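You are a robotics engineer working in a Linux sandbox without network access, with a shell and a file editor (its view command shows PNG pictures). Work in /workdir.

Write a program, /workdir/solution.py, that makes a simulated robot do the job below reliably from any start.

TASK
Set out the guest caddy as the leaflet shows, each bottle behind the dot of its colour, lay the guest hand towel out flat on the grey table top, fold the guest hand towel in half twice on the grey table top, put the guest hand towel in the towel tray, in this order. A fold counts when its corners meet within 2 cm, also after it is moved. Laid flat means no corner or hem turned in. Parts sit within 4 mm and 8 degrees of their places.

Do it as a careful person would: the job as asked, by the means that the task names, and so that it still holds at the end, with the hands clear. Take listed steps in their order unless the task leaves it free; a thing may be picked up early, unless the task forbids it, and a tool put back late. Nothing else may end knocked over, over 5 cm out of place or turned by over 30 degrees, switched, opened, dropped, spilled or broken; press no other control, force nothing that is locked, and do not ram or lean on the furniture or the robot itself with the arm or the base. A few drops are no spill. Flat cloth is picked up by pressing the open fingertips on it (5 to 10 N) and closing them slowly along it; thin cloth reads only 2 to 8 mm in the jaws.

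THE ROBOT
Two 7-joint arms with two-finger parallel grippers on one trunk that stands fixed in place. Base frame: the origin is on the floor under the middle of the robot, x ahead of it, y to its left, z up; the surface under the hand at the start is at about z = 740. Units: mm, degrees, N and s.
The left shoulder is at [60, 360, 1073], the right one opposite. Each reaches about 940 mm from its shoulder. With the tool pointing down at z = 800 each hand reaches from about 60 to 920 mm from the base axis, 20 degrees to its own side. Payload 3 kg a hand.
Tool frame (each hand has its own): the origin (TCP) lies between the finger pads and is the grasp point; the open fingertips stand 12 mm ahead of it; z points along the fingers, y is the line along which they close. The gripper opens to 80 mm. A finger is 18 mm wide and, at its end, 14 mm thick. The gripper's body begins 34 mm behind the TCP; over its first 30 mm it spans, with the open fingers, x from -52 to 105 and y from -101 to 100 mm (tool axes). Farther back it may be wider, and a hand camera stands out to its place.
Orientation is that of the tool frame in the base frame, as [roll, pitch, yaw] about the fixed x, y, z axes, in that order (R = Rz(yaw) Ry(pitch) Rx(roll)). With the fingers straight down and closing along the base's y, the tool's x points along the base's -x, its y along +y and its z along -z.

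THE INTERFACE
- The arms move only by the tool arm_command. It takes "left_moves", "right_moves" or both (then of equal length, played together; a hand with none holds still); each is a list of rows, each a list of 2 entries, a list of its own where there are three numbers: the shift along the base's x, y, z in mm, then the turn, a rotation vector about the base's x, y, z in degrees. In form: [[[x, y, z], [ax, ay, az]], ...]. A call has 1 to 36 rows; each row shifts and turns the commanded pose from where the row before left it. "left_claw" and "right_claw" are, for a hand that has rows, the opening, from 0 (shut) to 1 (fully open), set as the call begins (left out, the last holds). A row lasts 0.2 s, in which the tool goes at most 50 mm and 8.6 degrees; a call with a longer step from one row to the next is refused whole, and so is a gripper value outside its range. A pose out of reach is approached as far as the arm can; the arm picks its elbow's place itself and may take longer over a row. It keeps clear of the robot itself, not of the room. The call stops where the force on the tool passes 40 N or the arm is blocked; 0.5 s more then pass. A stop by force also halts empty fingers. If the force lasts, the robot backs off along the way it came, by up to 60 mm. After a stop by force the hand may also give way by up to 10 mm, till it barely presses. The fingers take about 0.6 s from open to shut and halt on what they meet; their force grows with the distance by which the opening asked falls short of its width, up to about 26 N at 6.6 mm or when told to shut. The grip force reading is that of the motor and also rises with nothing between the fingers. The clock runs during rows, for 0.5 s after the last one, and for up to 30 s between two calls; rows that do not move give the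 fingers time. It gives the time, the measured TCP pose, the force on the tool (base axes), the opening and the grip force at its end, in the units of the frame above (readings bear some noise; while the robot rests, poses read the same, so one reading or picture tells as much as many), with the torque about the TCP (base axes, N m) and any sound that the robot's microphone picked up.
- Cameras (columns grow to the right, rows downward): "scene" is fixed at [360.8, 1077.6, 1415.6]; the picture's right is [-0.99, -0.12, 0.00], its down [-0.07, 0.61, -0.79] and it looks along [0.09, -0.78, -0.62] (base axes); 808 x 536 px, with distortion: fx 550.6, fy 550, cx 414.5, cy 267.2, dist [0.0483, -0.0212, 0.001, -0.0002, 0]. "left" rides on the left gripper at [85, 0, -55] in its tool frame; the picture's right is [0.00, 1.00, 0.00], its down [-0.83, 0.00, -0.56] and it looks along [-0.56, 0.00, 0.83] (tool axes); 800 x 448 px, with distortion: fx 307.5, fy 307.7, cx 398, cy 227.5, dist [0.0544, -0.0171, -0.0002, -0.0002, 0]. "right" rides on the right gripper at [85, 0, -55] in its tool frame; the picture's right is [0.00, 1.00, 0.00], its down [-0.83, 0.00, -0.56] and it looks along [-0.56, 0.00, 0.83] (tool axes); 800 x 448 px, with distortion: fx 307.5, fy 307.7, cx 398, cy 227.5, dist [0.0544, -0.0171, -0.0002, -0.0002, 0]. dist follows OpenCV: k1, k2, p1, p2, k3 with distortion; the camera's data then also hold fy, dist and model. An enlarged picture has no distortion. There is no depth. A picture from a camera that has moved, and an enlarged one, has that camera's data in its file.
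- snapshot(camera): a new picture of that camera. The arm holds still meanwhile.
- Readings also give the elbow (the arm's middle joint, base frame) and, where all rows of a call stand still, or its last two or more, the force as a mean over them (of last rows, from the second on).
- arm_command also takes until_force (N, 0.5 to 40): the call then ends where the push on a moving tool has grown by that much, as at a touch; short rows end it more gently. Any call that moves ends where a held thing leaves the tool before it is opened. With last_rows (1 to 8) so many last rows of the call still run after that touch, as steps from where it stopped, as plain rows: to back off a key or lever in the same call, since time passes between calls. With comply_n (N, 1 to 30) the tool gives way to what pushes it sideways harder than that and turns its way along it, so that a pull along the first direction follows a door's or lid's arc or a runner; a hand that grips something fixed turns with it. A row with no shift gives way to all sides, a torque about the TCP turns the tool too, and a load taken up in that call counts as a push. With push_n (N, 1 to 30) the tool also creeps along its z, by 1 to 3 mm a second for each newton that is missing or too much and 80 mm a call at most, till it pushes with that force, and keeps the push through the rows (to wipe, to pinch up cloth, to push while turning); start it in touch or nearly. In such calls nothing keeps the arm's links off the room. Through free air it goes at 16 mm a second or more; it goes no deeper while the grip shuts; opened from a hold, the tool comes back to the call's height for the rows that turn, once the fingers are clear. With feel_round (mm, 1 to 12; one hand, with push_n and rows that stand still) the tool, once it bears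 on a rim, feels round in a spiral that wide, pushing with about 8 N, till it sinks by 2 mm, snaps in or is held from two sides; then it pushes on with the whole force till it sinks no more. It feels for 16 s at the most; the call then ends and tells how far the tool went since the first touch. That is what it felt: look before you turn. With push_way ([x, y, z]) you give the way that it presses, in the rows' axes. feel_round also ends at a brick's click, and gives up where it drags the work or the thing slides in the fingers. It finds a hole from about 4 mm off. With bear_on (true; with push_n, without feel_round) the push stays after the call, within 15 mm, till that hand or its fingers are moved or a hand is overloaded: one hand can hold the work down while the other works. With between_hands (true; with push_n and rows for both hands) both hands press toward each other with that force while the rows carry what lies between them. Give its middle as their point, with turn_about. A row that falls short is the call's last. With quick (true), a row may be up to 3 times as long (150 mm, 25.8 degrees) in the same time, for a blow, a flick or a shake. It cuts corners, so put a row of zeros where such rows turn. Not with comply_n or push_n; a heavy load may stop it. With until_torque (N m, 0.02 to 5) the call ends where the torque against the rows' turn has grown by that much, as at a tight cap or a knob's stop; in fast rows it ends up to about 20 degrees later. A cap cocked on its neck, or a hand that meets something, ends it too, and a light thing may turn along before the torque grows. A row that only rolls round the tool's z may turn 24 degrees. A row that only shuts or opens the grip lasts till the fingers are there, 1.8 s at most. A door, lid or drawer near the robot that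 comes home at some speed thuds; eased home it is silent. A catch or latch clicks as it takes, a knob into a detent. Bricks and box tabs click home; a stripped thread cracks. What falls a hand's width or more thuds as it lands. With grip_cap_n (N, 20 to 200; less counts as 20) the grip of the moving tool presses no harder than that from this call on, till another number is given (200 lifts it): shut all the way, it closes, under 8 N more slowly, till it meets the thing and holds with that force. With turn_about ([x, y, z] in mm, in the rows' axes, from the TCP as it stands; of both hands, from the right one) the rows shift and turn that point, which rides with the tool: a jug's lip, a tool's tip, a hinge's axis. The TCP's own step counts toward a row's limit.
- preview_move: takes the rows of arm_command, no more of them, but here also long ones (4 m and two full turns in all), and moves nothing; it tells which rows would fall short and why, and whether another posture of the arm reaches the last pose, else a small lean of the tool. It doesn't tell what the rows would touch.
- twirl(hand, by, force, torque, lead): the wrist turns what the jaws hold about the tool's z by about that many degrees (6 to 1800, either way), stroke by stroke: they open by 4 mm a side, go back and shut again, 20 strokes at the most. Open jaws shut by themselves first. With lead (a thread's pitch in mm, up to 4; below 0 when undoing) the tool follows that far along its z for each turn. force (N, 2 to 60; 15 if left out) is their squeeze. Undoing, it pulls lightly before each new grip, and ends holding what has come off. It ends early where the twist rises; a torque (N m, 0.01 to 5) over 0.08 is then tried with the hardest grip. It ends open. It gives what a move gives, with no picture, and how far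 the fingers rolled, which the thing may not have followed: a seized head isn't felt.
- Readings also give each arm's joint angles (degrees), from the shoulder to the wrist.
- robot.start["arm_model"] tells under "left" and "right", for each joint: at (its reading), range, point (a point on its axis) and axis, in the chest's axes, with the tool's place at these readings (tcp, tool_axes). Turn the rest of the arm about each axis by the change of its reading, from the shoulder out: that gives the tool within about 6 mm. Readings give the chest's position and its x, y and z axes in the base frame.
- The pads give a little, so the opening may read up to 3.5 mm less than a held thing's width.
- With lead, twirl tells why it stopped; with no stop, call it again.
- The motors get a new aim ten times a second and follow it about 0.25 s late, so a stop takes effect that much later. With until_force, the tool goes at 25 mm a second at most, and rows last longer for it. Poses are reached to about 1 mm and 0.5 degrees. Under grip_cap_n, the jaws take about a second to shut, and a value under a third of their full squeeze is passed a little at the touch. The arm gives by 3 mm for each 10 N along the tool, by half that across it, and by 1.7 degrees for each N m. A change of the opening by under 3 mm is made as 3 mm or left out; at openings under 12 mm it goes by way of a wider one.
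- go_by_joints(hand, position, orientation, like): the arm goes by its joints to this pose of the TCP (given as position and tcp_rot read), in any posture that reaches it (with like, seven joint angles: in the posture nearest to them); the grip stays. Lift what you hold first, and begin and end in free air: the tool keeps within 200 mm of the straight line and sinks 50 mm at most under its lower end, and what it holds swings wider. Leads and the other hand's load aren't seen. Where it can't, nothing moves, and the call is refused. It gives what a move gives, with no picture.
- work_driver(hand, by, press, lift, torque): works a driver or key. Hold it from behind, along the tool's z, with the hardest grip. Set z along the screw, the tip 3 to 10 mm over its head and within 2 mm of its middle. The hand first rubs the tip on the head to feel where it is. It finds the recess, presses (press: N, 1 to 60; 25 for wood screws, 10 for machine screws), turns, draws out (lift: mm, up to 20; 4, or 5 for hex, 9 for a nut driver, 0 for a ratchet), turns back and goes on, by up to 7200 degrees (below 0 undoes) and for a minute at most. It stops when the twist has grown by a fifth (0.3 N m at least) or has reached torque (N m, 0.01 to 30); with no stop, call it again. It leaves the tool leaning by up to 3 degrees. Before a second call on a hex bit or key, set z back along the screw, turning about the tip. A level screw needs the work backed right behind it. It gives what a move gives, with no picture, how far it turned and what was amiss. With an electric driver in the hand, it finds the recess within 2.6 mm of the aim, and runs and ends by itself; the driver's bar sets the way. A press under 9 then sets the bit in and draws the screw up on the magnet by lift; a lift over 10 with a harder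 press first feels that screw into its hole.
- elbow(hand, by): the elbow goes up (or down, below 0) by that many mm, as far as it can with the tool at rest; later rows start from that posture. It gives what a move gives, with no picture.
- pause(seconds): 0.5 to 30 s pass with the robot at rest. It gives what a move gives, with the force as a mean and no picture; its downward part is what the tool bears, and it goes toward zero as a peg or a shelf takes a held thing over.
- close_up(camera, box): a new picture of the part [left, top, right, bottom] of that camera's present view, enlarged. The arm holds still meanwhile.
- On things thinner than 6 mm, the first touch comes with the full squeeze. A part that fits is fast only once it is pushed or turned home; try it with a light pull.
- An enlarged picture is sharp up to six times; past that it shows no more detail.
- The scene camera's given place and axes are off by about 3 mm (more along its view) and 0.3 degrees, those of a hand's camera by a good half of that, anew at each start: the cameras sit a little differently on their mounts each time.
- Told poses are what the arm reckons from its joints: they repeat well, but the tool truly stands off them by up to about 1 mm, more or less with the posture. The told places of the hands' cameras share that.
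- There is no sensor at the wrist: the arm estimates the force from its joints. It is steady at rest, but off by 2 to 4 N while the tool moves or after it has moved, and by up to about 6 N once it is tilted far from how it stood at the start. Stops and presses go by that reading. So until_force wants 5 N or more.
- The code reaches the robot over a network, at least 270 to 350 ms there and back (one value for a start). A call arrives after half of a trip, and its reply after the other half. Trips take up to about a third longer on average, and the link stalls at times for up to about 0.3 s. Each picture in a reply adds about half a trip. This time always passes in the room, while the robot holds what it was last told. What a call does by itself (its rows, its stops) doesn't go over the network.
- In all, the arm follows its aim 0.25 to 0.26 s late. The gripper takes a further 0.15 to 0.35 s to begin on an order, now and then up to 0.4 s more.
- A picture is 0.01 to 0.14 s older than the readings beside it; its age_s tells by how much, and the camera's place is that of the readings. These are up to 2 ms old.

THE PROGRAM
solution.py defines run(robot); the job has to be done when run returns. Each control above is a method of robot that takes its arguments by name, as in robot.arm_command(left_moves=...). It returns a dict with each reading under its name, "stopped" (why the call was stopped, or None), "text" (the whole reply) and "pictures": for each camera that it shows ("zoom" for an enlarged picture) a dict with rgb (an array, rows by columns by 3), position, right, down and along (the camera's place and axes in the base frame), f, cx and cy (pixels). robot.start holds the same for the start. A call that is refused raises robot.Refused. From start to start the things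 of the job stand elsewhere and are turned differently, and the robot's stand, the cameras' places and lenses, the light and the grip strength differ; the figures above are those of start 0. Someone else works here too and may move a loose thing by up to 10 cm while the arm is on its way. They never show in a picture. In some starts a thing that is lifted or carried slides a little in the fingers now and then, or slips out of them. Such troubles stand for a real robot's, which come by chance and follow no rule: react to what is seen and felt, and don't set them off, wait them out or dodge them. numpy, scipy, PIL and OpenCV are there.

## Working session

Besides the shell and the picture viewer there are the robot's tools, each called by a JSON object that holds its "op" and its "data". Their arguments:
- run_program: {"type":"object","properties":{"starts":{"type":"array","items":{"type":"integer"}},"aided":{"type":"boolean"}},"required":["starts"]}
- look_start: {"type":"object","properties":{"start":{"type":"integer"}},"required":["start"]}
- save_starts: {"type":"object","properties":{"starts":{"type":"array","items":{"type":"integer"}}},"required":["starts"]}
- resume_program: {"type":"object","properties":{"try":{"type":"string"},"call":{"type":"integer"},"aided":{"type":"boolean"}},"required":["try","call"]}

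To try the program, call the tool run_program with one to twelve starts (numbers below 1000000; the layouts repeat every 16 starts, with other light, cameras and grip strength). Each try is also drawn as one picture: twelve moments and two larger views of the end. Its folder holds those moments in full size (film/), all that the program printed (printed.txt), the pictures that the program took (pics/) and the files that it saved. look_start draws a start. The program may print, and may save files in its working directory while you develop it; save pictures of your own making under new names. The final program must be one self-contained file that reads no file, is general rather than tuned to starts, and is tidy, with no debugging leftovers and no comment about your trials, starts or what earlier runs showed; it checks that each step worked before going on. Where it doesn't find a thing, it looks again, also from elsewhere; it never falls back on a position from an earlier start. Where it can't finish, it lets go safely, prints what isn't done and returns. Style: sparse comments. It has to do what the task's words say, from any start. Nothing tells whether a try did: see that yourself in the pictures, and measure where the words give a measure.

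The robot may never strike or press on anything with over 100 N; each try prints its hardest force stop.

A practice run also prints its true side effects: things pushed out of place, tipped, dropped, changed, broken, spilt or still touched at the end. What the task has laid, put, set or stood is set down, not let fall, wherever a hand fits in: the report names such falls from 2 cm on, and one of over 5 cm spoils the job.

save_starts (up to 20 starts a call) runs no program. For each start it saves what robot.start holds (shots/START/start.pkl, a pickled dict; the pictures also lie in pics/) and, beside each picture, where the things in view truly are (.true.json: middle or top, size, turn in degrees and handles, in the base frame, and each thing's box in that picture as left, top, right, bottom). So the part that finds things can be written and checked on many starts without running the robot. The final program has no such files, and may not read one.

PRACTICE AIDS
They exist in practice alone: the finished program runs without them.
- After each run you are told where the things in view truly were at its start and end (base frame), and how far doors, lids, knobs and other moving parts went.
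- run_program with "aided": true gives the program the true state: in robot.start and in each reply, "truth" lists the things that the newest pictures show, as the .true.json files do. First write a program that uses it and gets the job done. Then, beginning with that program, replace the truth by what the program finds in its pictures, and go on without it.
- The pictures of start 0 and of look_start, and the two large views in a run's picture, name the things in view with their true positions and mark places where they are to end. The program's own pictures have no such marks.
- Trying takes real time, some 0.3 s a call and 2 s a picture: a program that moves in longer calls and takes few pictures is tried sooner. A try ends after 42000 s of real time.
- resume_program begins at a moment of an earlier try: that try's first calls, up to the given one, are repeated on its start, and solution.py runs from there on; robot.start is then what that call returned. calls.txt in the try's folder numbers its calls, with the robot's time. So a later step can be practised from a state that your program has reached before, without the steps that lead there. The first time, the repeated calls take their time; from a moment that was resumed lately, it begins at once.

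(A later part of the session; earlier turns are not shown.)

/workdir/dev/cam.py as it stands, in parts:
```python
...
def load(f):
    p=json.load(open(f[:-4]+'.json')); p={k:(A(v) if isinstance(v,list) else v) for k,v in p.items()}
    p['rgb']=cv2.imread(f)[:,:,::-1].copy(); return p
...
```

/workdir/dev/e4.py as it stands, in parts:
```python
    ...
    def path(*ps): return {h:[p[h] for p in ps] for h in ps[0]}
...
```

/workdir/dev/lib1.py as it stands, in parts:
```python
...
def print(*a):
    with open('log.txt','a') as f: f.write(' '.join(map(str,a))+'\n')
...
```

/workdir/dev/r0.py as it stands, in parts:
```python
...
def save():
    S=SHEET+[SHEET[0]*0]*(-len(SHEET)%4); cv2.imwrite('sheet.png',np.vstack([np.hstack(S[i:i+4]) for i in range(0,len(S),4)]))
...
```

```bash
cd /workdir; sed -n 140,202p src/c_things.py; python - <<'E'
from PIL import Image
fs=['runs/044_start258/pics/098_right.png','runs/044_start258/pics/103_right.png','runs/044_start258/pics/114_right.png','runs/044_start258/pics/117_right.png']
import os
print([f for f in sorted(os.listdir('runs/044_start258/pics')) if f[:2] in('09','10','11') and f.endswith('png')])
W=Image.new('RGB',(1600,896))
for i,f in enumerate(fs):
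    if os.path.exists(f): W.paste(Image.open(f),(800*(i%2),448*(i//2)))
W.save('/tmp/v.png')
E
```

```text
    """A loose part. Grips are (cost, the tool's frame in the part's); turns about z leave it looking the same.
    Rests are the (height, rotations) in which it may be found. It goes to its seat, over a rim that much higher."""

    def __init__(self, name, shape, size, width, spread, grips, turns, rests, seat=None, rim=26.4):
        self.name, self.shape, self.width, self.spread, self.seat, self.rim = name, shape, width, spread, seat, rim
        self.half, self.radius, self.height = vec(size[:2]), size[2], size[3]
        self.grips, self.turns, self.rests, self.round = grips, turns, rests, len(turns) > 2
        self.frame, self.home, self.strayed, self.dead_ends = None, False, False, []

    def middle(self):
        return carry(self.frame, (0, 0, self.height / 2))

    def bodies(self, frame=None):
        return [carry(self.frame if frame is None else frame, body) for body in self.shape.bodies]

    def outline(self):
        return np.vstack([*self.shape.bodies, lattice((0, 0), (0, 0), (0, self.height))])

    def block(self, frame):
        if stands(frame):
            return Block(frame[:3, 3], frame[2, 3] + self.height, self.half, heading(frame[:, 0]), self.radius)
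        middle = carry(frame, (0, 0, self.height / 2))
        return Block(middle, middle[2] + self.radius, (self.height / 2 - self.radius, 0), heading(frame[:, 2]), self.radius)

    def freedoms(self, frame, span):
        if stands(frame):
            return on_table(span, 0 if self.round else 9)
        return on_table(span, 5) + [pivot(frame[:3, 2], 20)] * (not self.round)

    def leeway(self, frame):
        """The freedoms of a part that may rest on other things."""
        level = np.eye(3)[:2] if stands(frame) else [vec(left_of(unit(frame[:2, 2])), 0)]
        return self.freedoms(frame, 3) + [slide((0, 0, 1), 8)] + [pivot(axis, 12) for axis in level]


def round_part(name, shape, radius, height, grip_height, seat=None):
    grips = [(0.4 * abs(pitch), end_on(grip_height + abs(pitch) / 5, pitch)) for pitch in range(-48, 49, 12)]
    grips += [(30 + rise, end_on(grip_height - 6 + rise, pitch, back=3)) for pitch in (-76, -67, 67, 76) for rise in (0, 20)]
    rests = [(TABLE, [np.eye(3)]), (TABLE + radius, [lying(a) for a in range(0, 360, 10)])]
    return Part(name, shape, (0, 0, radius, height), 2 * radius, 2 * radius + 22, grips, range(0, 360, 15), rests, seat)


def make_parts():
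    """In the leaflet's order."""
    flat = [(TABLE, [turn(z=a) for a in range(0, 180, 12)])]
    pitches = (0, -10, 10, -20, 20, -30, 30)
    by_head = [(0.5 * abs(tilt - 15) + 8 * low, along_brush(151, tilt, 90, low, roll))
               for tilt in (0, 5, 10, 15, 20, 25) for low in (False, True) for roll in (0, -90, 90)]
    by_handle = [(60 + abs(tilt) / 2, along_brush(62, tilt, side, True, roll))
                 for tilt in (0, -15, 15, -30, 30) for side in (90, -90) for roll in (0, -90, 90)]
    by_top = [(0.4 * abs(pitch), end_on(156, pitch, side)) for pitch in (0, -15, 15, -30, 30) for side in (90, -90)]
    brush_rests = [(z, [lying(a) for a in range(0, 360, 5)]) for z in (TABLE + 5.7, 757)]
    return [round_part(colour + " bottle", bottle_shape(colour), 15, 92, 64) for colour in BOTTLE_COLOURS] + [
        round_part("beaker", BEAKER, 26, 85, 70, vec(BEAKER_HOLE, CADDY_FLOOR)),
        Part("toothbrush", BRUSH, (0, 0, 6, 168), 10.5, 30, by_head + by_handle + by_top, [0], brush_rests,
             vec(BRUSH_HOLE, CADDY_FLOOR)),
        Part("soap dish", DISH, (19, 36, 6, 16), 3.6, 20, [(0.8 * abs(p), from_above((0, 40.1, 8), p)) for p in pitches],
             [0, 180], flat, vec(DISH_SEAT, CADDY_FLOOR), 6),
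        Part("soap", SOAP, (14, 29, 4, 22), 66, 80,
             [(0.8 * abs(p) + 60 * rise, from_above((0, 0, 10 + 4.5 * rise), p)) for p in pitches for rise in (0, 1)],
             [0, 180], flat, vec(DISH_SEAT, CADDY_FLOOR + 7), 9)]


['098_right.png', '103_right.png', '114_right.png', '117_right.png']
```

View /tmp/v.png

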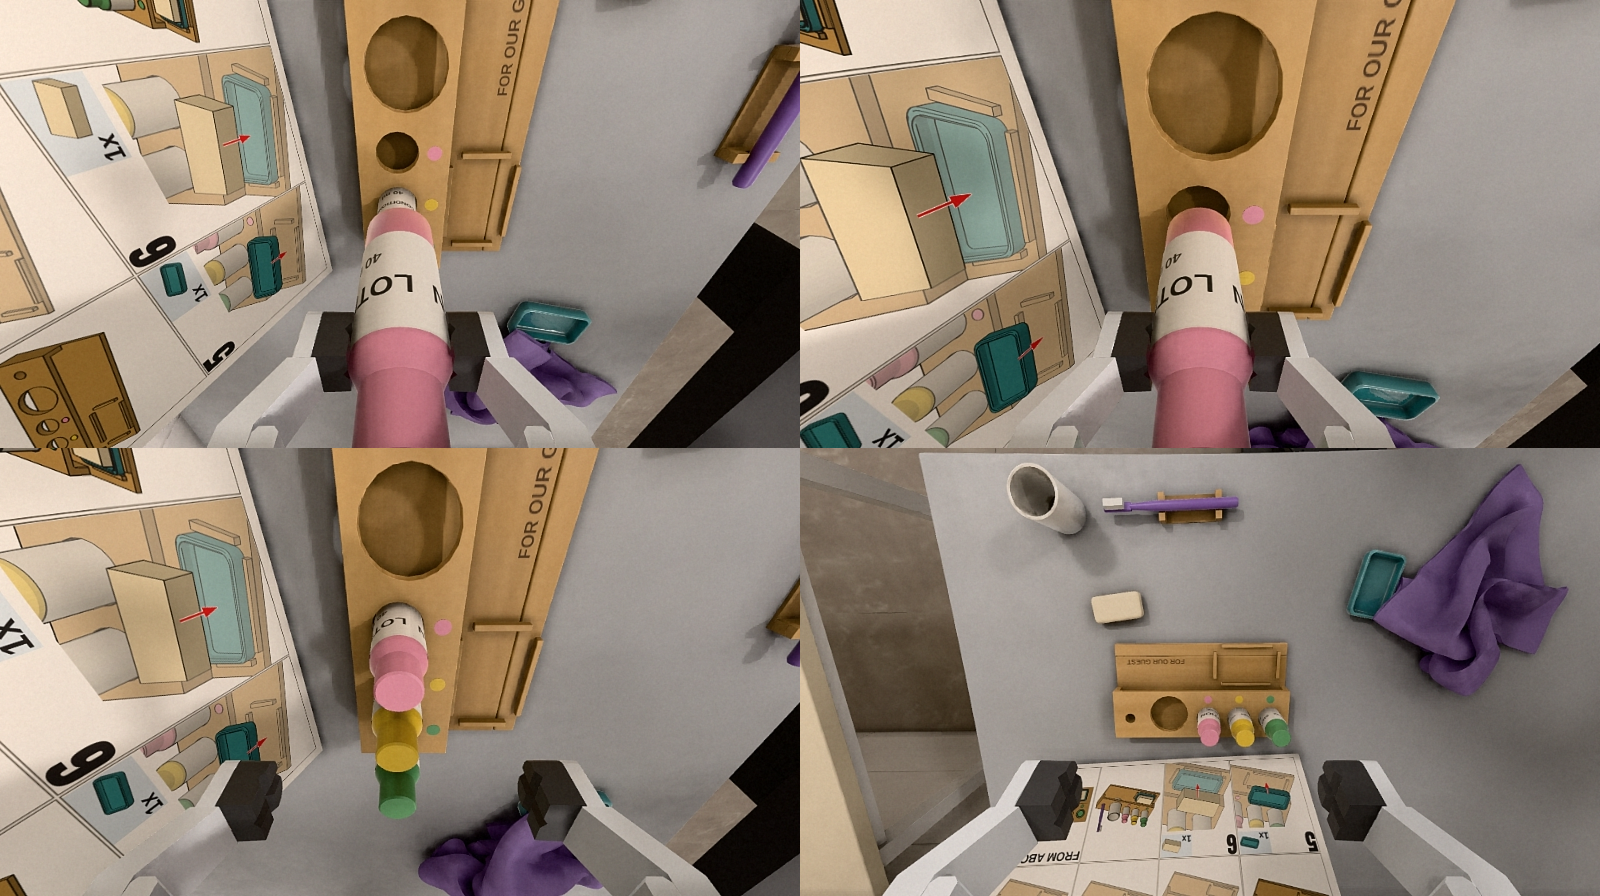

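```bash
cd /workdir; for f in 080 082 086 098 103 114 117 120; do python -c "
import json;j=json.load(open('runs/044_start258/pics/${f}_right.json'));print('$f',{k:v for k,v in j.items() if k in('position','t','age_s')})"; done; grep -n snapshot runs/044_start258/calls.txt | head -30 | tr '\n' ';'; ls runs/044_start258 | head -50 | tr '\n' ' '; ls runs/044_start258/film
```

```text
080 {'position': [677.4, -391.3, 949.2], 'age_s': 0.038}
082 {'position': [507.8, -361.0, 1190.4], 'age_s': 0.018}
086 {'position': [624.8, -275.2, 930.0], 'age_s': 0.038}
098 {'position': [675.6, -435.5, 996.0], 'age_s': 0.015}
103 {'position': [677.2, -435.6, 906.4], 'age_s': 0.036}
114 {'position': [678.2, -435.4, 949.0], 'age_s': 0.046}
117 {'position': [508.0, -360.0, 1189.9], 'age_s': 0.047}
120 {'position': [344.1, -596.2, 935.3], 'age_s': 0.017}
4:4 10.1 s snapshot;6:6 12.8 s snapshot;7:7 15.3 s snapshot;10:10 22.8 s snapshot;19:19 38.6 s snapshot;24:24 44.7 s snapshot;34:34 60.5 s snapshot;36:36 63.6 s snapshot;39:39 69.1 s snapshot;48:48 84.8 s snapshot;53:53 91.2 s snapshot;63:63 107.2 s snapshot;65:65 112.1 s snapshot;68:68 117.9 s snapshot;77:77 133.6 s snapshot;82:82 140.2 s snapshot;91:91 155.4 s snapshot;93:93 160.2 s snapshot;96:96 164.7 s snapshot;98:98 168.5 s snapshot;100:100 171.2 s snapshot;103:103 175.7 s snapshot;112:112 190.7 s snapshot;119:119 213.1 s snapshot;121:121 216.7 s snapshot;123:123 231.0 s snapshot;125:125 252.7 s snapshot;129:129 292.1 s snapshot;132:132 330.8 s snapshot;134:134 333.9 s snapshot;calls.txt film film.png log.txt pics printed.txt solution.py truth_004.json truth_006.json truth_007.json truth_010.json truth_019.json truth_024.json truth_034.json truth_036.json truth_039.json truth_048.json truth_053.json truth_063.json truth_065.json truth_068.json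 truth_077.json truth_082.json truth_091.json truth_093.json truth_096.json truth_098.json truth_100.json truth_103.json truth_112.json truth_119.json truth_121.json truth_123.json truth_125.json truth_129.json truth_132.json truth_134.json truth_138.json truth_140.json truth_142.json truth_145.json truth_147.json truth_149.json truth_152.json truth_162.json truth_166.json truth_171.json truth_181.json truth_183.json truth_185.json 00_0s.png
01_40s.png
02_87s.png
03_126s.png
04_177s.png
05_286s.png
06_540s.png
07_771s.png
08_991s.png
09_1161s.png
10_1432s.png
11_1621s.png
```

```bash
cd /workdir; python - <<'E'
from PIL import Image
fs=['runs/044_start258/pics/128_right.png','runs/044_start258/pics/139_right.png','runs/044_start258/pics/148_right.png','runs/044_start262/pics/114_right.png']
W=Image.new('RGB',(1600,896))
for i,f in enumerate(fs): W.paste(Image.open(f),(800*(i%2),448*(i//2)))
W.resize((1200,672)).save('/tmp/v.png')
E
for f in 128 139 148; do python -c "
import json;j=json.load(open('runs/044_start258/pics/${f}_right.json'));print('$f',{k:v for k,v in j.items() if k in('position','t','age_s')})"; done
```

```text
128 {'position': [407.1, -624.5, 935.7], 'age_s': 0.018}
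139 {'position': [432.3, -610.2, 922.2], 'age_s': 0.037}
148 {'position': [507.9, -359.6, 1189.5], 'age_s': 0.029}
```

View /tmp/v.png

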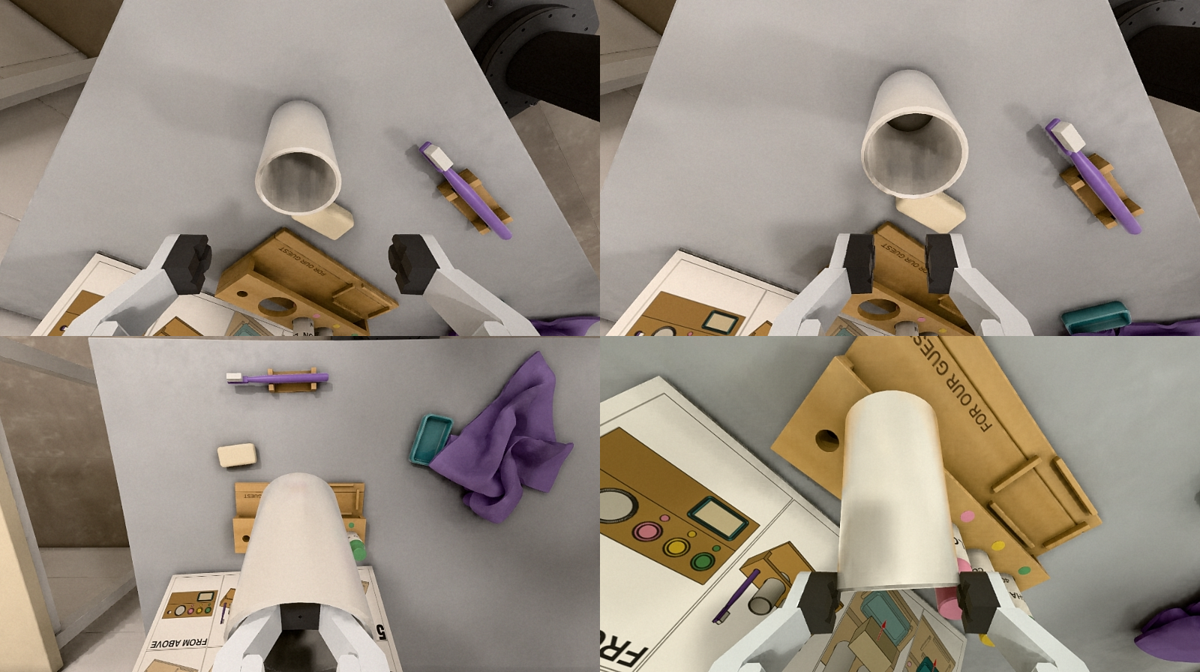

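```bash
cd /workdir; grep -vE "changed by as much" runs/044_start261/log.txt | awk 'NR>3 && NR<14 || NR>24' | cut -c1-250 | head -120
```

```text
33 56.8 plan yellow bottle -> [Plan(7 right [ 550. -568.  806.   60.    6.   10.] [ 727. -507.  814.   60.    6.   10.]) True]   
57 95.0 is_home yellow bottle . -> True [0.74, 0.59] T[729.0, -506.0] z748.0 tilt0 yaw-55.0 seat[ 728.  -506.2] 
57 95.0 put_in yellow bottle -> True [0.71, 0.67, 0.61, 0.67, 0.61]  
60 99.2 plan pink bottle -> [Plan(8 right [ 559. -480.  806.   60.    6.   10.] [ 727. -551.  814.   60.    6.   10.]) True]   
  STOP 70 118.8 stopped in row 9 (right hand): the held thing left the tool; the commanded pose is now the measured one
73 123.7 put_in pink bottle -> True [0.7]  
78 129.7 plan pink bottle -> [Plan(103 right [ 488. -629.  758.   99.   -4.   23.] [ 725. -553.  827. -120.   34.   58.]) True]   
  STOP 83 142.7 stopped in row 1 (right hand): the held thing left the tool; the commanded pose is now the measured one
101 172.7 is_home pink bottle . -> True [0.73, 0.65] T[728.0, -549.0] z748.0 tilt0 yaw42.0 seat[ 727.6 -548.6] 
101 172.7 put_in pink bottle -> True [0.76, 0.77, 0.74, 0.8, 0.7]  
212 368.4 put_in soap -> True [0.77, 0.79, 0.48, 0.81, 0.41]  
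216 376.0 see_brush_in_hole -> F[ 728.7 -662.1  748. ][ 0.1 -0.5  1.6] [0.5] true[-1.  0.] z748.0 tilt0 yaw2 caddy[692.0, -560.0] est[ 692.  -560.2] 
216 376.0 look_over -> None [0.54, 0.59, 0.58, 0.62, 0.65]  
216 376.0 set_out -> [] [0.71, 0.65, 0.65, 0.65, 0.79]  cpu14
217 376.0 choose_site -> None  [ 423.  -226.2] [ 623.  -226.2] -1 edge 387 cpu2
219 383.4 look a0.32 [189, 194, 200, 241] [[618, -229, 743], [684, -155, 743], [655, -57, 743], [412, -122, 750]] 0.31 812.0
   hems 23:5.3 3-:6.5 3-:6.8 23:6.9
227 415.7 pleat -> True  [10.2] [[545, -152, 764, -180, 0, -1]] 
232 425.4 drag -> True   
235 436.6 look a0.30 [197, 153, 220, 238] [[678, -286, 743], [732, -202, 743], [687, -112, 743], [472, -188, 751]] 0.3 811.0
   hems 23:6.5 3-:6.8 3-:7.3 --:7.4
  PREVIEW 236 left hand would fall short: row 9, 10, 11, 12 (row 9: the arm would meet the other arm; short by 51.0 mm and 2.0 degrees; another posture of the arm reaches the last pose)
  PREVIEW 238 left hand would fall short: row 6 (row 6: the arm would meet the other arm; short by 73.0 mm and 3.0 degrees; another posture of the arm reaches the last pose)
right hand would fall short: row 6 (row 6: the arm would meet the other arm; short by 22.0 mm and 0.
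  PREVIEW 239 left hand would fall short: row 6 (row 6: the arm would meet the other arm; short by 71.0 mm and 3.0 degrees; another posture of the arm reaches the last pose)
right hand would fall short: row 6 (row 6: the arm would meet the other arm; short by 43.0 mm and 0.
  PREVIEW 240 left hand would fall short: row 6 (row 6: the arm would meet the other arm; short by 71.0 mm and 3.0 degrees; another posture of the arm reaches the last pose)
right hand would fall short: row 6 (row 6: the arm would meet the other arm; short by 43.0 mm and 0.
249 465.4 pinch -> True  L1/1 d34 gap[4.7, 5.0] [([4.7, 2.5], 4), ([6.9, 4.6], 4)] pitch[-6, 24] at[[665, -129], [488, -187]] 
   lay sure
  SHORT 250 468.7 right hand out of reach, approached as far as the arm can row 6 (row 6: joint 5, 6 at its end (1 is at the shoulder); short by 22.0 mm and 5.0 degrees)
255 482.4 put_down -> False   
  SHORT 259 496.9 right hand out of reach, approached as far as the arm can row 1 (row 1: joint 5, 6, 7 at its end (1 is at the shoulder); short by 23.0 mm and 0.0 degrees)
  SHORT 262 499.5 right hand out of reach, approached as far as the arm can row 1 (row 1: joint 5, 6, 7 at its end (1 is at the shoulder); short by 40.0 mm and 0.0 degrees)
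  SHORT 265 502.1 right hand out of reach, approached as far as the arm can row 1 (row 1: joint 5, 6 at its end (1 is at the shoulder); short by 39.0 mm and 0.0 degrees)
267 503.2 look a0.37 False [[675, -286, 743], [734, -204, 743], [674, -153, 752], [541, -317, 752]] 0.29 805.0
   hems --:6.5 --:6.6 --:7.0 --:7.1
  PREVIEW 268 right hand would fall short: row 1, 2, 3 (row 1: joint 5, 6 at its end (1 is at the shoulder); short by 71.0 mm and 1.0 degrees; another posture of the arm reaches the last pose)
  SHORT 269 505.4 right hand out of reach, approached as far as the arm can row 1 (row 1: joint 5, 6 at its end (1 is at the shoulder); short by 37.0 mm and 0.0 degrees)
  PREVIEW 271 right hand would fall short: row 1, 2, 3 (row 1: joint 5, 6 at its end (1 is at the shoulder); short by 70.0 mm and 0.0 degrees; another posture of the arm reaches the last pose)
  PREVIEW 272 right hand would fall short: row 1, 2, 3 (row 1: joint 5, 6 at its end (1 is at the shoulder); short by 66.0 mm and 1.0 degrees; another posture of the arm reaches the last pose)
  SHORT 273 508.3 right hand out of reach, approached as far as the arm can row 1 (row 1: joint 5, 6 at its end (1 is at the shoulder); short by 31.0 mm and 1.0 degrees)
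  PREVIEW 275 right hand would fall short: row 1, 2, 3 (row 1: joint 5, 6 at its end (1 is at the shoulder); short by 63.0 mm and 0.0 degrees; another posture of the arm reaches the last pose)
  PREVIEW 276 left hand would fall short: row 9 (row 9: the arm would meet the other arm; short by 196.0 mm and 6.0 degrees; no clear posture reaches the last pose from here; it does with the tool turned by [4.0, -14.0, 4.0] degrees about the base ax
right hand would fal
  SHORT 277 511.2 right hand out of reach, approached as far as the arm can row 1 (row 1: joint 5, 6 at its end (1 is at the shoulder); short by 32.0 mm and 0.0 degrees)
  PREVIEW 279 left hand would fall short: row 9 (row 9: the arm would meet the other arm; short by 196.0 mm and 6.0 degrees; no clear posture reaches the last pose from here; it does with the tool turned by [4.0, -14.0, 4.0] degrees about the base ax
right hand would fal
  PREVIEW 280 left hand would fall short: row 9 (row 9: the arm would meet the other arm; short by 192.0 mm and 6.0 degrees; no clear posture reaches the last pose from here; it does with the tool turned by [4.0, -14.0, 4.0] degrees about the base ax
right hand would fal
  SHORT 281 513.9 right hand out of reach, approached as far as the arm can row 1 (row 1: joint 5, 6 at its end (1 is at the shoulder); short by 31.0 mm and 0.0 degrees)
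  PREVIEW 283 left hand would fall short: row 9 (row 9: the arm would meet the other arm; short by 191.0 mm and 6.0 degrees; no clear posture reaches the last pose from here; it does with the tool turned by [4.0, -14.0, 4.0] degrees about the base ax
right hand would fal
  PREVIEW 284 right hand would fall short: row 1, 2, 3, 4, 5 (row 1: joint 5, 6 at its end (1 is at the shoulder); short by 59.0 mm and 0.0 degrees; another posture of the arm reaches the last pose)
  SHORT 285 516.8 right hand out of reach, approached as far as the arm can row 1 (row 1: joint 5, 6 at its end (1 is at the shoulder); short by 31.0 mm and 0.0 degrees)
  PREVIEW 287 right hand would fall short: row 1, 2, 3, 4, 5 (row 1: joint 5, 6 at its end (1 is at the shoulder); short by 58.0 mm and 0.0 degrees; another posture of the arm reaches the last pose)
  PREVIEW 288 right hand would fall short: row 1, 2, 3, 4 (row 1: joint 5, 6 at its end (1 is at the shoulder); short by 58.0 mm and 0.0 degrees; another posture of the arm reaches the last pose)
  SHORT 289 519.5 right hand out of reach, approached as far as the arm can row 1 (row 1: joint 5, 6 at its end (1 is at the shoulder); short by 31.0 mm and 0.0 degrees)
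  PREVIEW 291 right hand would fall short: row 1, 2, 3, 4 (row 1: joint 5, 6 at its end (1 is at the shoulder); short by 57.0 mm and 0.0 degrees; another posture of the arm reaches the last pose)
  PREVIEW 292 right hand would fall short: row 1, 2, 3, 4 (row 1: joint 5, 6 at its end (1 is at the shoulder); short by 57.0 mm and 0.0 degrees; another posture of the arm reaches the last pose)
  SHORT 293 522.2 right hand out of reach, approached as far as the arm can row 1 (row 1: joint 5, 6 at its end (1 is at the shoulder); short by 30.0 mm and 0.0 degrees)
  PREVIEW 295 right hand would fall short: row 1, 2, 3, 4 (row 1: joint 5, 6 at its end (1 is at the shoulder); short by 56.0 mm and 0.0 degrees; another posture of the arm reaches the last pose)
  PREVIEW 296 right hand would fall short: row 1, 2, 3, 4, 5 (row 1: joint 5, 6 at its end (1 is at the shoulder); short by 56.0 mm and 0.0 degrees; another posture of the arm reaches the last pose)
  SHORT 297 524.9 right hand out of reach, approached as far as the arm can row 1 (row 1: joint 5, 6 at its end (1 is at the shoulder); short by 30.0 mm and 0.0 degrees)
  PREVIEW 299 right hand would fall short: row 1, 2, 3, 4, 5 (row 1: joint 5, 6 at its end (1 is at the shoulder); short by 55.0 mm and 0.0 degrees; another posture of the arm reaches the last pose)
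  SHORT 300 527.3 right hand out of reach, approached as far as the arm can row 1 (row 1: joint 5, 6 at its end (1 is at the shoulder); short by 29.0 mm and 0.0 degrees)
  PREVIEW 302 left hand would fall short: row 7, 8 (row 7: the arm would meet the other arm; short by 38.0 mm and 2.0 degrees; another posture of the arm reaches the last pose)
  SHORT 303 529.8 right hand out of reach, approached as far as the arm can row 1 (row 1: joint 5, 6 at its end (1 is at the shoulder); short by 29.0 mm and 0.0 degrees)
  PREVIEW 305 left hand would fall short: row 7, 8 (row 7: the arm would meet the other arm; short by 36.0 mm and 2.0 degrees; another posture of the arm reaches the last pose)
  SHORT 306 532.1 right hand out of reach, approached as far as the arm can row 1 (row 1: joint 5, 6 at its end (1 is at the shoulder); short by 28.0 mm and 0.0 degrees)
313 553.3 pleat -> True  [7.2] [[606, -222, 762, -90, 1, -21]] 
317 560.7 drag -> True   
  SHORT 320 569.7 right hand out of reach, approached as far as the arm can row 1 (row 1: joint 5, 6 at its end (1 is at the shoulder); short by 25.0 mm and 0.0 degrees)
322 570.7 look a0.42 [209, 224, 240, 233] [[665, -292, 743], [731, -199, 743], [600, -108, 755], [509, -290, 756]] 0.36 800.0
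   hems --:5.5 --:6.6 --:6.6 --:7.1
  PREVIEW 323 right hand would fall short: row 1, 2, 3, 4 (row 1: joint 5, 6 at its end (1 is at the shoulder); short by 50.0 mm and 0.0 degrees; another posture of the arm reaches the last pose)
  SHORT 324 572.7 right hand out of reach, approached as far as the arm can row 1 (row 1: joint 5, 6 at its end (1 is at the shoulder); short by 26.0 mm and 0.0 degrees)
  PREVIEW 326 right hand would fall short: row 1, 2, 3 (row 1: joint 5, 6 at its end (1 is at the shoulder); short by 47.0 mm and 0.0 degrees; another posture of the arm reaches the last pose)
  PREVIEW 327 right hand would fall short: row 1, 2, 3, 4, 5 (row 1: joint 5, 6 at its end (1 is at the shoulder); short by 48.0 mm and 0.0 degrees; another posture of the arm reaches the last pose)
  SHORT 328 575.5 right hand out of reach, approached as far as the arm can row 1 (row 1: joint 5, 6 at its end (1 is at the shoulder); short by 26.0 mm and 0.0 degrees)
  PREVIEW 330 right hand would fall short: row 1, 2, 3, 4, 5 (row 1: joint 5, 6 at its end (1 is at the shoulder); short by 47.0 mm and 0.0 degrees; another posture of the arm reaches the last pose)
  PREVIEW 331 right hand would fall short: row 1, 2, 3, 4 (row 1: joint 5, 6 at its end (1 is at the shoulder); short by 47.0 mm and 0.0 degrees; another posture of the arm reaches the last pose)
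  SHORT 332 578.2 right hand out of reach, approached as far as the arm can row 1 (row 1: joint 5, 6 at its end (1 is at the shoulder); short by 25.0 mm and 0.0 degrees)
  PREVIEW 334 right hand would fall short: row 1, 2, 3, 4 (row 1: joint 5, 6 at its end (1 is at the shoulder); short by 46.0 mm and 0.0 degrees; another posture of the arm reaches the last pose)
  PREVIEW 335 right hand would fall short: row 1, 2, 3, 4 (row 1: joint 5, 6 at its end (1 is at the shoulder); short by 46.0 mm and 0.0 degrees; another posture of the arm reaches the last pose)
  SHORT 336 581.1 right hand out of reach, approached as far as the arm can row 1 (row 1: joint 5, 6 at its end (1 is at the shoulder); short by 25.0 mm and 0.0 degrees)
  PREVIEW 338 right hand would fall short: row 1, 2, 3, 4 (row 1: joint 5, 6 at its end (1 is at the shoulder); short by 46.0 mm and 0.0 degrees; another posture of the arm reaches the last pose)
  PREVIEW 339 right hand would fall short: row 1, 2, 3, 4, 5 (row 1: joint 5, 6 at its end (1 is at the shoulder); short by 46.0 mm and 0.0 degrees; another posture of the arm reaches the last pose)
  SHORT 340 583.8 right hand out of reach, approached as far as the arm can row 1 (row 1: joint 5, 6 at its end (1 is at the shoulder); short by 25.0 mm and 0.0 degrees)
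  PREVIEW 342 right hand would fall short: row 1, 2, 3, 4, 5 (row 1: joint 5, 6 at its end (1 is at the shoulder); short by 45.0 mm and 0.0 degrees; another posture of the arm reaches the last pose)
  SHORT 343 586.3 right hand out of reach, approached as far as the arm can row 1 (row 1: joint 5, 6 at its end (1 is at the shoulder); short by 24.0 mm and 0.0 degrees)
  PREVIEW 345 left hand would fall short: row 7, 8 (row 7: the arm would meet the other arm; short by 13.0 mm and 1.0 degrees; another posture of the arm reaches the last pose)
  SHORT 346 588.8 right hand out of reach, approached as far as the arm can row 1 (row 1: joint 5, 6 at its end (1 is at the shoulder); short by 23.0 mm and 0.0 degrees)
  PREVIEW 348 left hand would fall short: row 7, 8 (row 7: the arm would meet the other arm; short by 13.0 mm and 1.0 degrees; another posture of the arm reaches the last pose)
  SHORT 349 591.2 right hand out of reach, approached as far as the arm can row 1 (row 1: joint 5, 6 at its end (1 is at the shoulder); short by 47.0 mm and 0.0 degrees)
  PREVIEW 351 left hand would fall short: row 7, 8, 9 (row 7: the arm would meet the other arm; short by 24.0 mm and 1.0 degrees; another posture of the arm reaches the last pose)
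  SHORT 352 593.6 right hand out of reach, approached as far as the arm can row 1 (row 1: joint 5, 6 at its end (1 is at the shoulder); short by 46.0 mm and 0.0 degrees)
  PREVIEW 354 left hand would fall short: row 7, 8, 9 (row 7: the arm would meet the other arm; short by 24.0 mm and 1.0 degrees; another posture of the arm reaches the last pose)
354 594.6 drag -> False   
  PREVIEW 355 right hand would fall short: row 1, 2, 3, 4, 5, 6, 7, 8, 9, 10 (row 1: joint 5, 6 at its end (1 is at the shoulder); short by 40.0 mm and 0.0 degrees; another posture of the arm reaches the last pose)
  SHORT 356 596.4 right hand out of reach, approached as far as the arm can row 1 (row 1: joint 5, 6 at its end (1 is at the shoulder); short by 45.0 mm and 0.0 degrees)
  PREVIEW 358 right hand would fall short: row 1, 2, 3, 4, 5, 6, 7, 8, 9, 10 (row 1: joint 5, 6 at its end (1 is at the shoulder); short by 39.0 mm and 0.0 degrees; another posture of the arm reaches the last pose)
  PREVIEW 359 right hand would fall short: row 1, 2, 3 (row 1: joint 5, 6 at its end (1 is at the shoulder); short by 39.0 mm and 0.0 degrees; another posture of the arm reaches the last pose)
  SHORT 360 599.2 right hand out of reach, approached as far as the arm can row 1 (row 1: joint 5, 6 at its end (1 is at the shoulder); short by 44.0 mm and 0.0 degrees)
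  PREVIEW 362 right hand would fall short: row 1, 2, 3 (row 1: joint 5, 6 at its end (1 is at the shoulder); short by 38.0 mm and 0.0 degrees; another posture of the arm reaches the last pose)
  PREVIEW 363 right hand would fall short: row 1, 2, 3, 4, 5, 6, 7, 8 (row 1: joint 5, 6 at its end (1 is at the shoulder); short by 38.0 mm and 0.0 degrees; another posture of the arm reaches the last pose)
  SHORT 364 602.0 right hand out of reach, approached as far as the arm can row 1 (row 1: joint 5, 6 at its end (1 is at the shoulder); short by 42.0 mm and 0.0 degrees)
  PREVIEW 366 right hand would fall short: row 1, 2, 3, 4, 5, 6, 7, 8 (row 1: joint 5, 6 at its end (1 is at the shoulder); short by 37.0 mm and 0.0 degrees; another posture of the arm reaches the last pose)
  PREVIEW 367 left hand would fall short: row 9 (row 9: the arm would meet the other arm; short by 190.0 mm and 4.0 degrees; no clear posture reaches the last pose from here; it does with the tool turned by [7.0, -13.0, 3.0] degrees about the base ax
right hand would fal
  SHORT 368 604.8 right hand out of reach, approached as far as the arm can row 1 (row 1: joint 5, 6 at its end (1 is at the shoulder); short by 42.0 mm and 0.0 degrees)
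  PREVIEW 370 left hand would fall short: row 9 (row 9: the arm would meet the other arm; short by 190.0 mm and 4.0 degrees; no clear posture reaches the last pose from here; it does with the tool turned by [7.0, -13.0, 3.0] degrees about the base ax
right hand would fal
  PREVIEW 371 left hand would fall short: row 9 (row 9: the arm would meet the other arm; short by 189.0 mm and 5.0 degrees; no clear posture reaches the last pose from here; it does with the tool turned by [13.0, -3.0, 6.0] degrees about the base ax
right hand would fal
  SHORT 372 607.5 right hand out of reach, approached as far as the arm can row 1 (row 1: joint 5, 6 at its end (1 is at the shoulder); short by 41.0 mm and 0.0 degrees)
  PREVIEW 374 left hand would fall short: row 9 (row 9: the arm would meet the other arm; short by 189.0 mm and 5.0 degrees; no clear posture reaches the last pose from here; it does with the tool turned by [13.0, -3.0, 6.0] degrees about the base ax
right hand would fal
  PREVIEW 375 right hand would fall short: row 1, 2, 3, 4, 5, 6, 7, 8 (row 1: joint 5, 6 at its end (1 is at the shoulder); short by 36.0 mm and 0.0 degrees; another posture of the arm reaches the last pose)
  SHORT 376 610.3 right hand out of reach, approached as far as the arm can row 1 (row 1: joint 5, 6 at its end (1 is at the shoulder); short by 40.0 mm and 0.0 degrees)
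```

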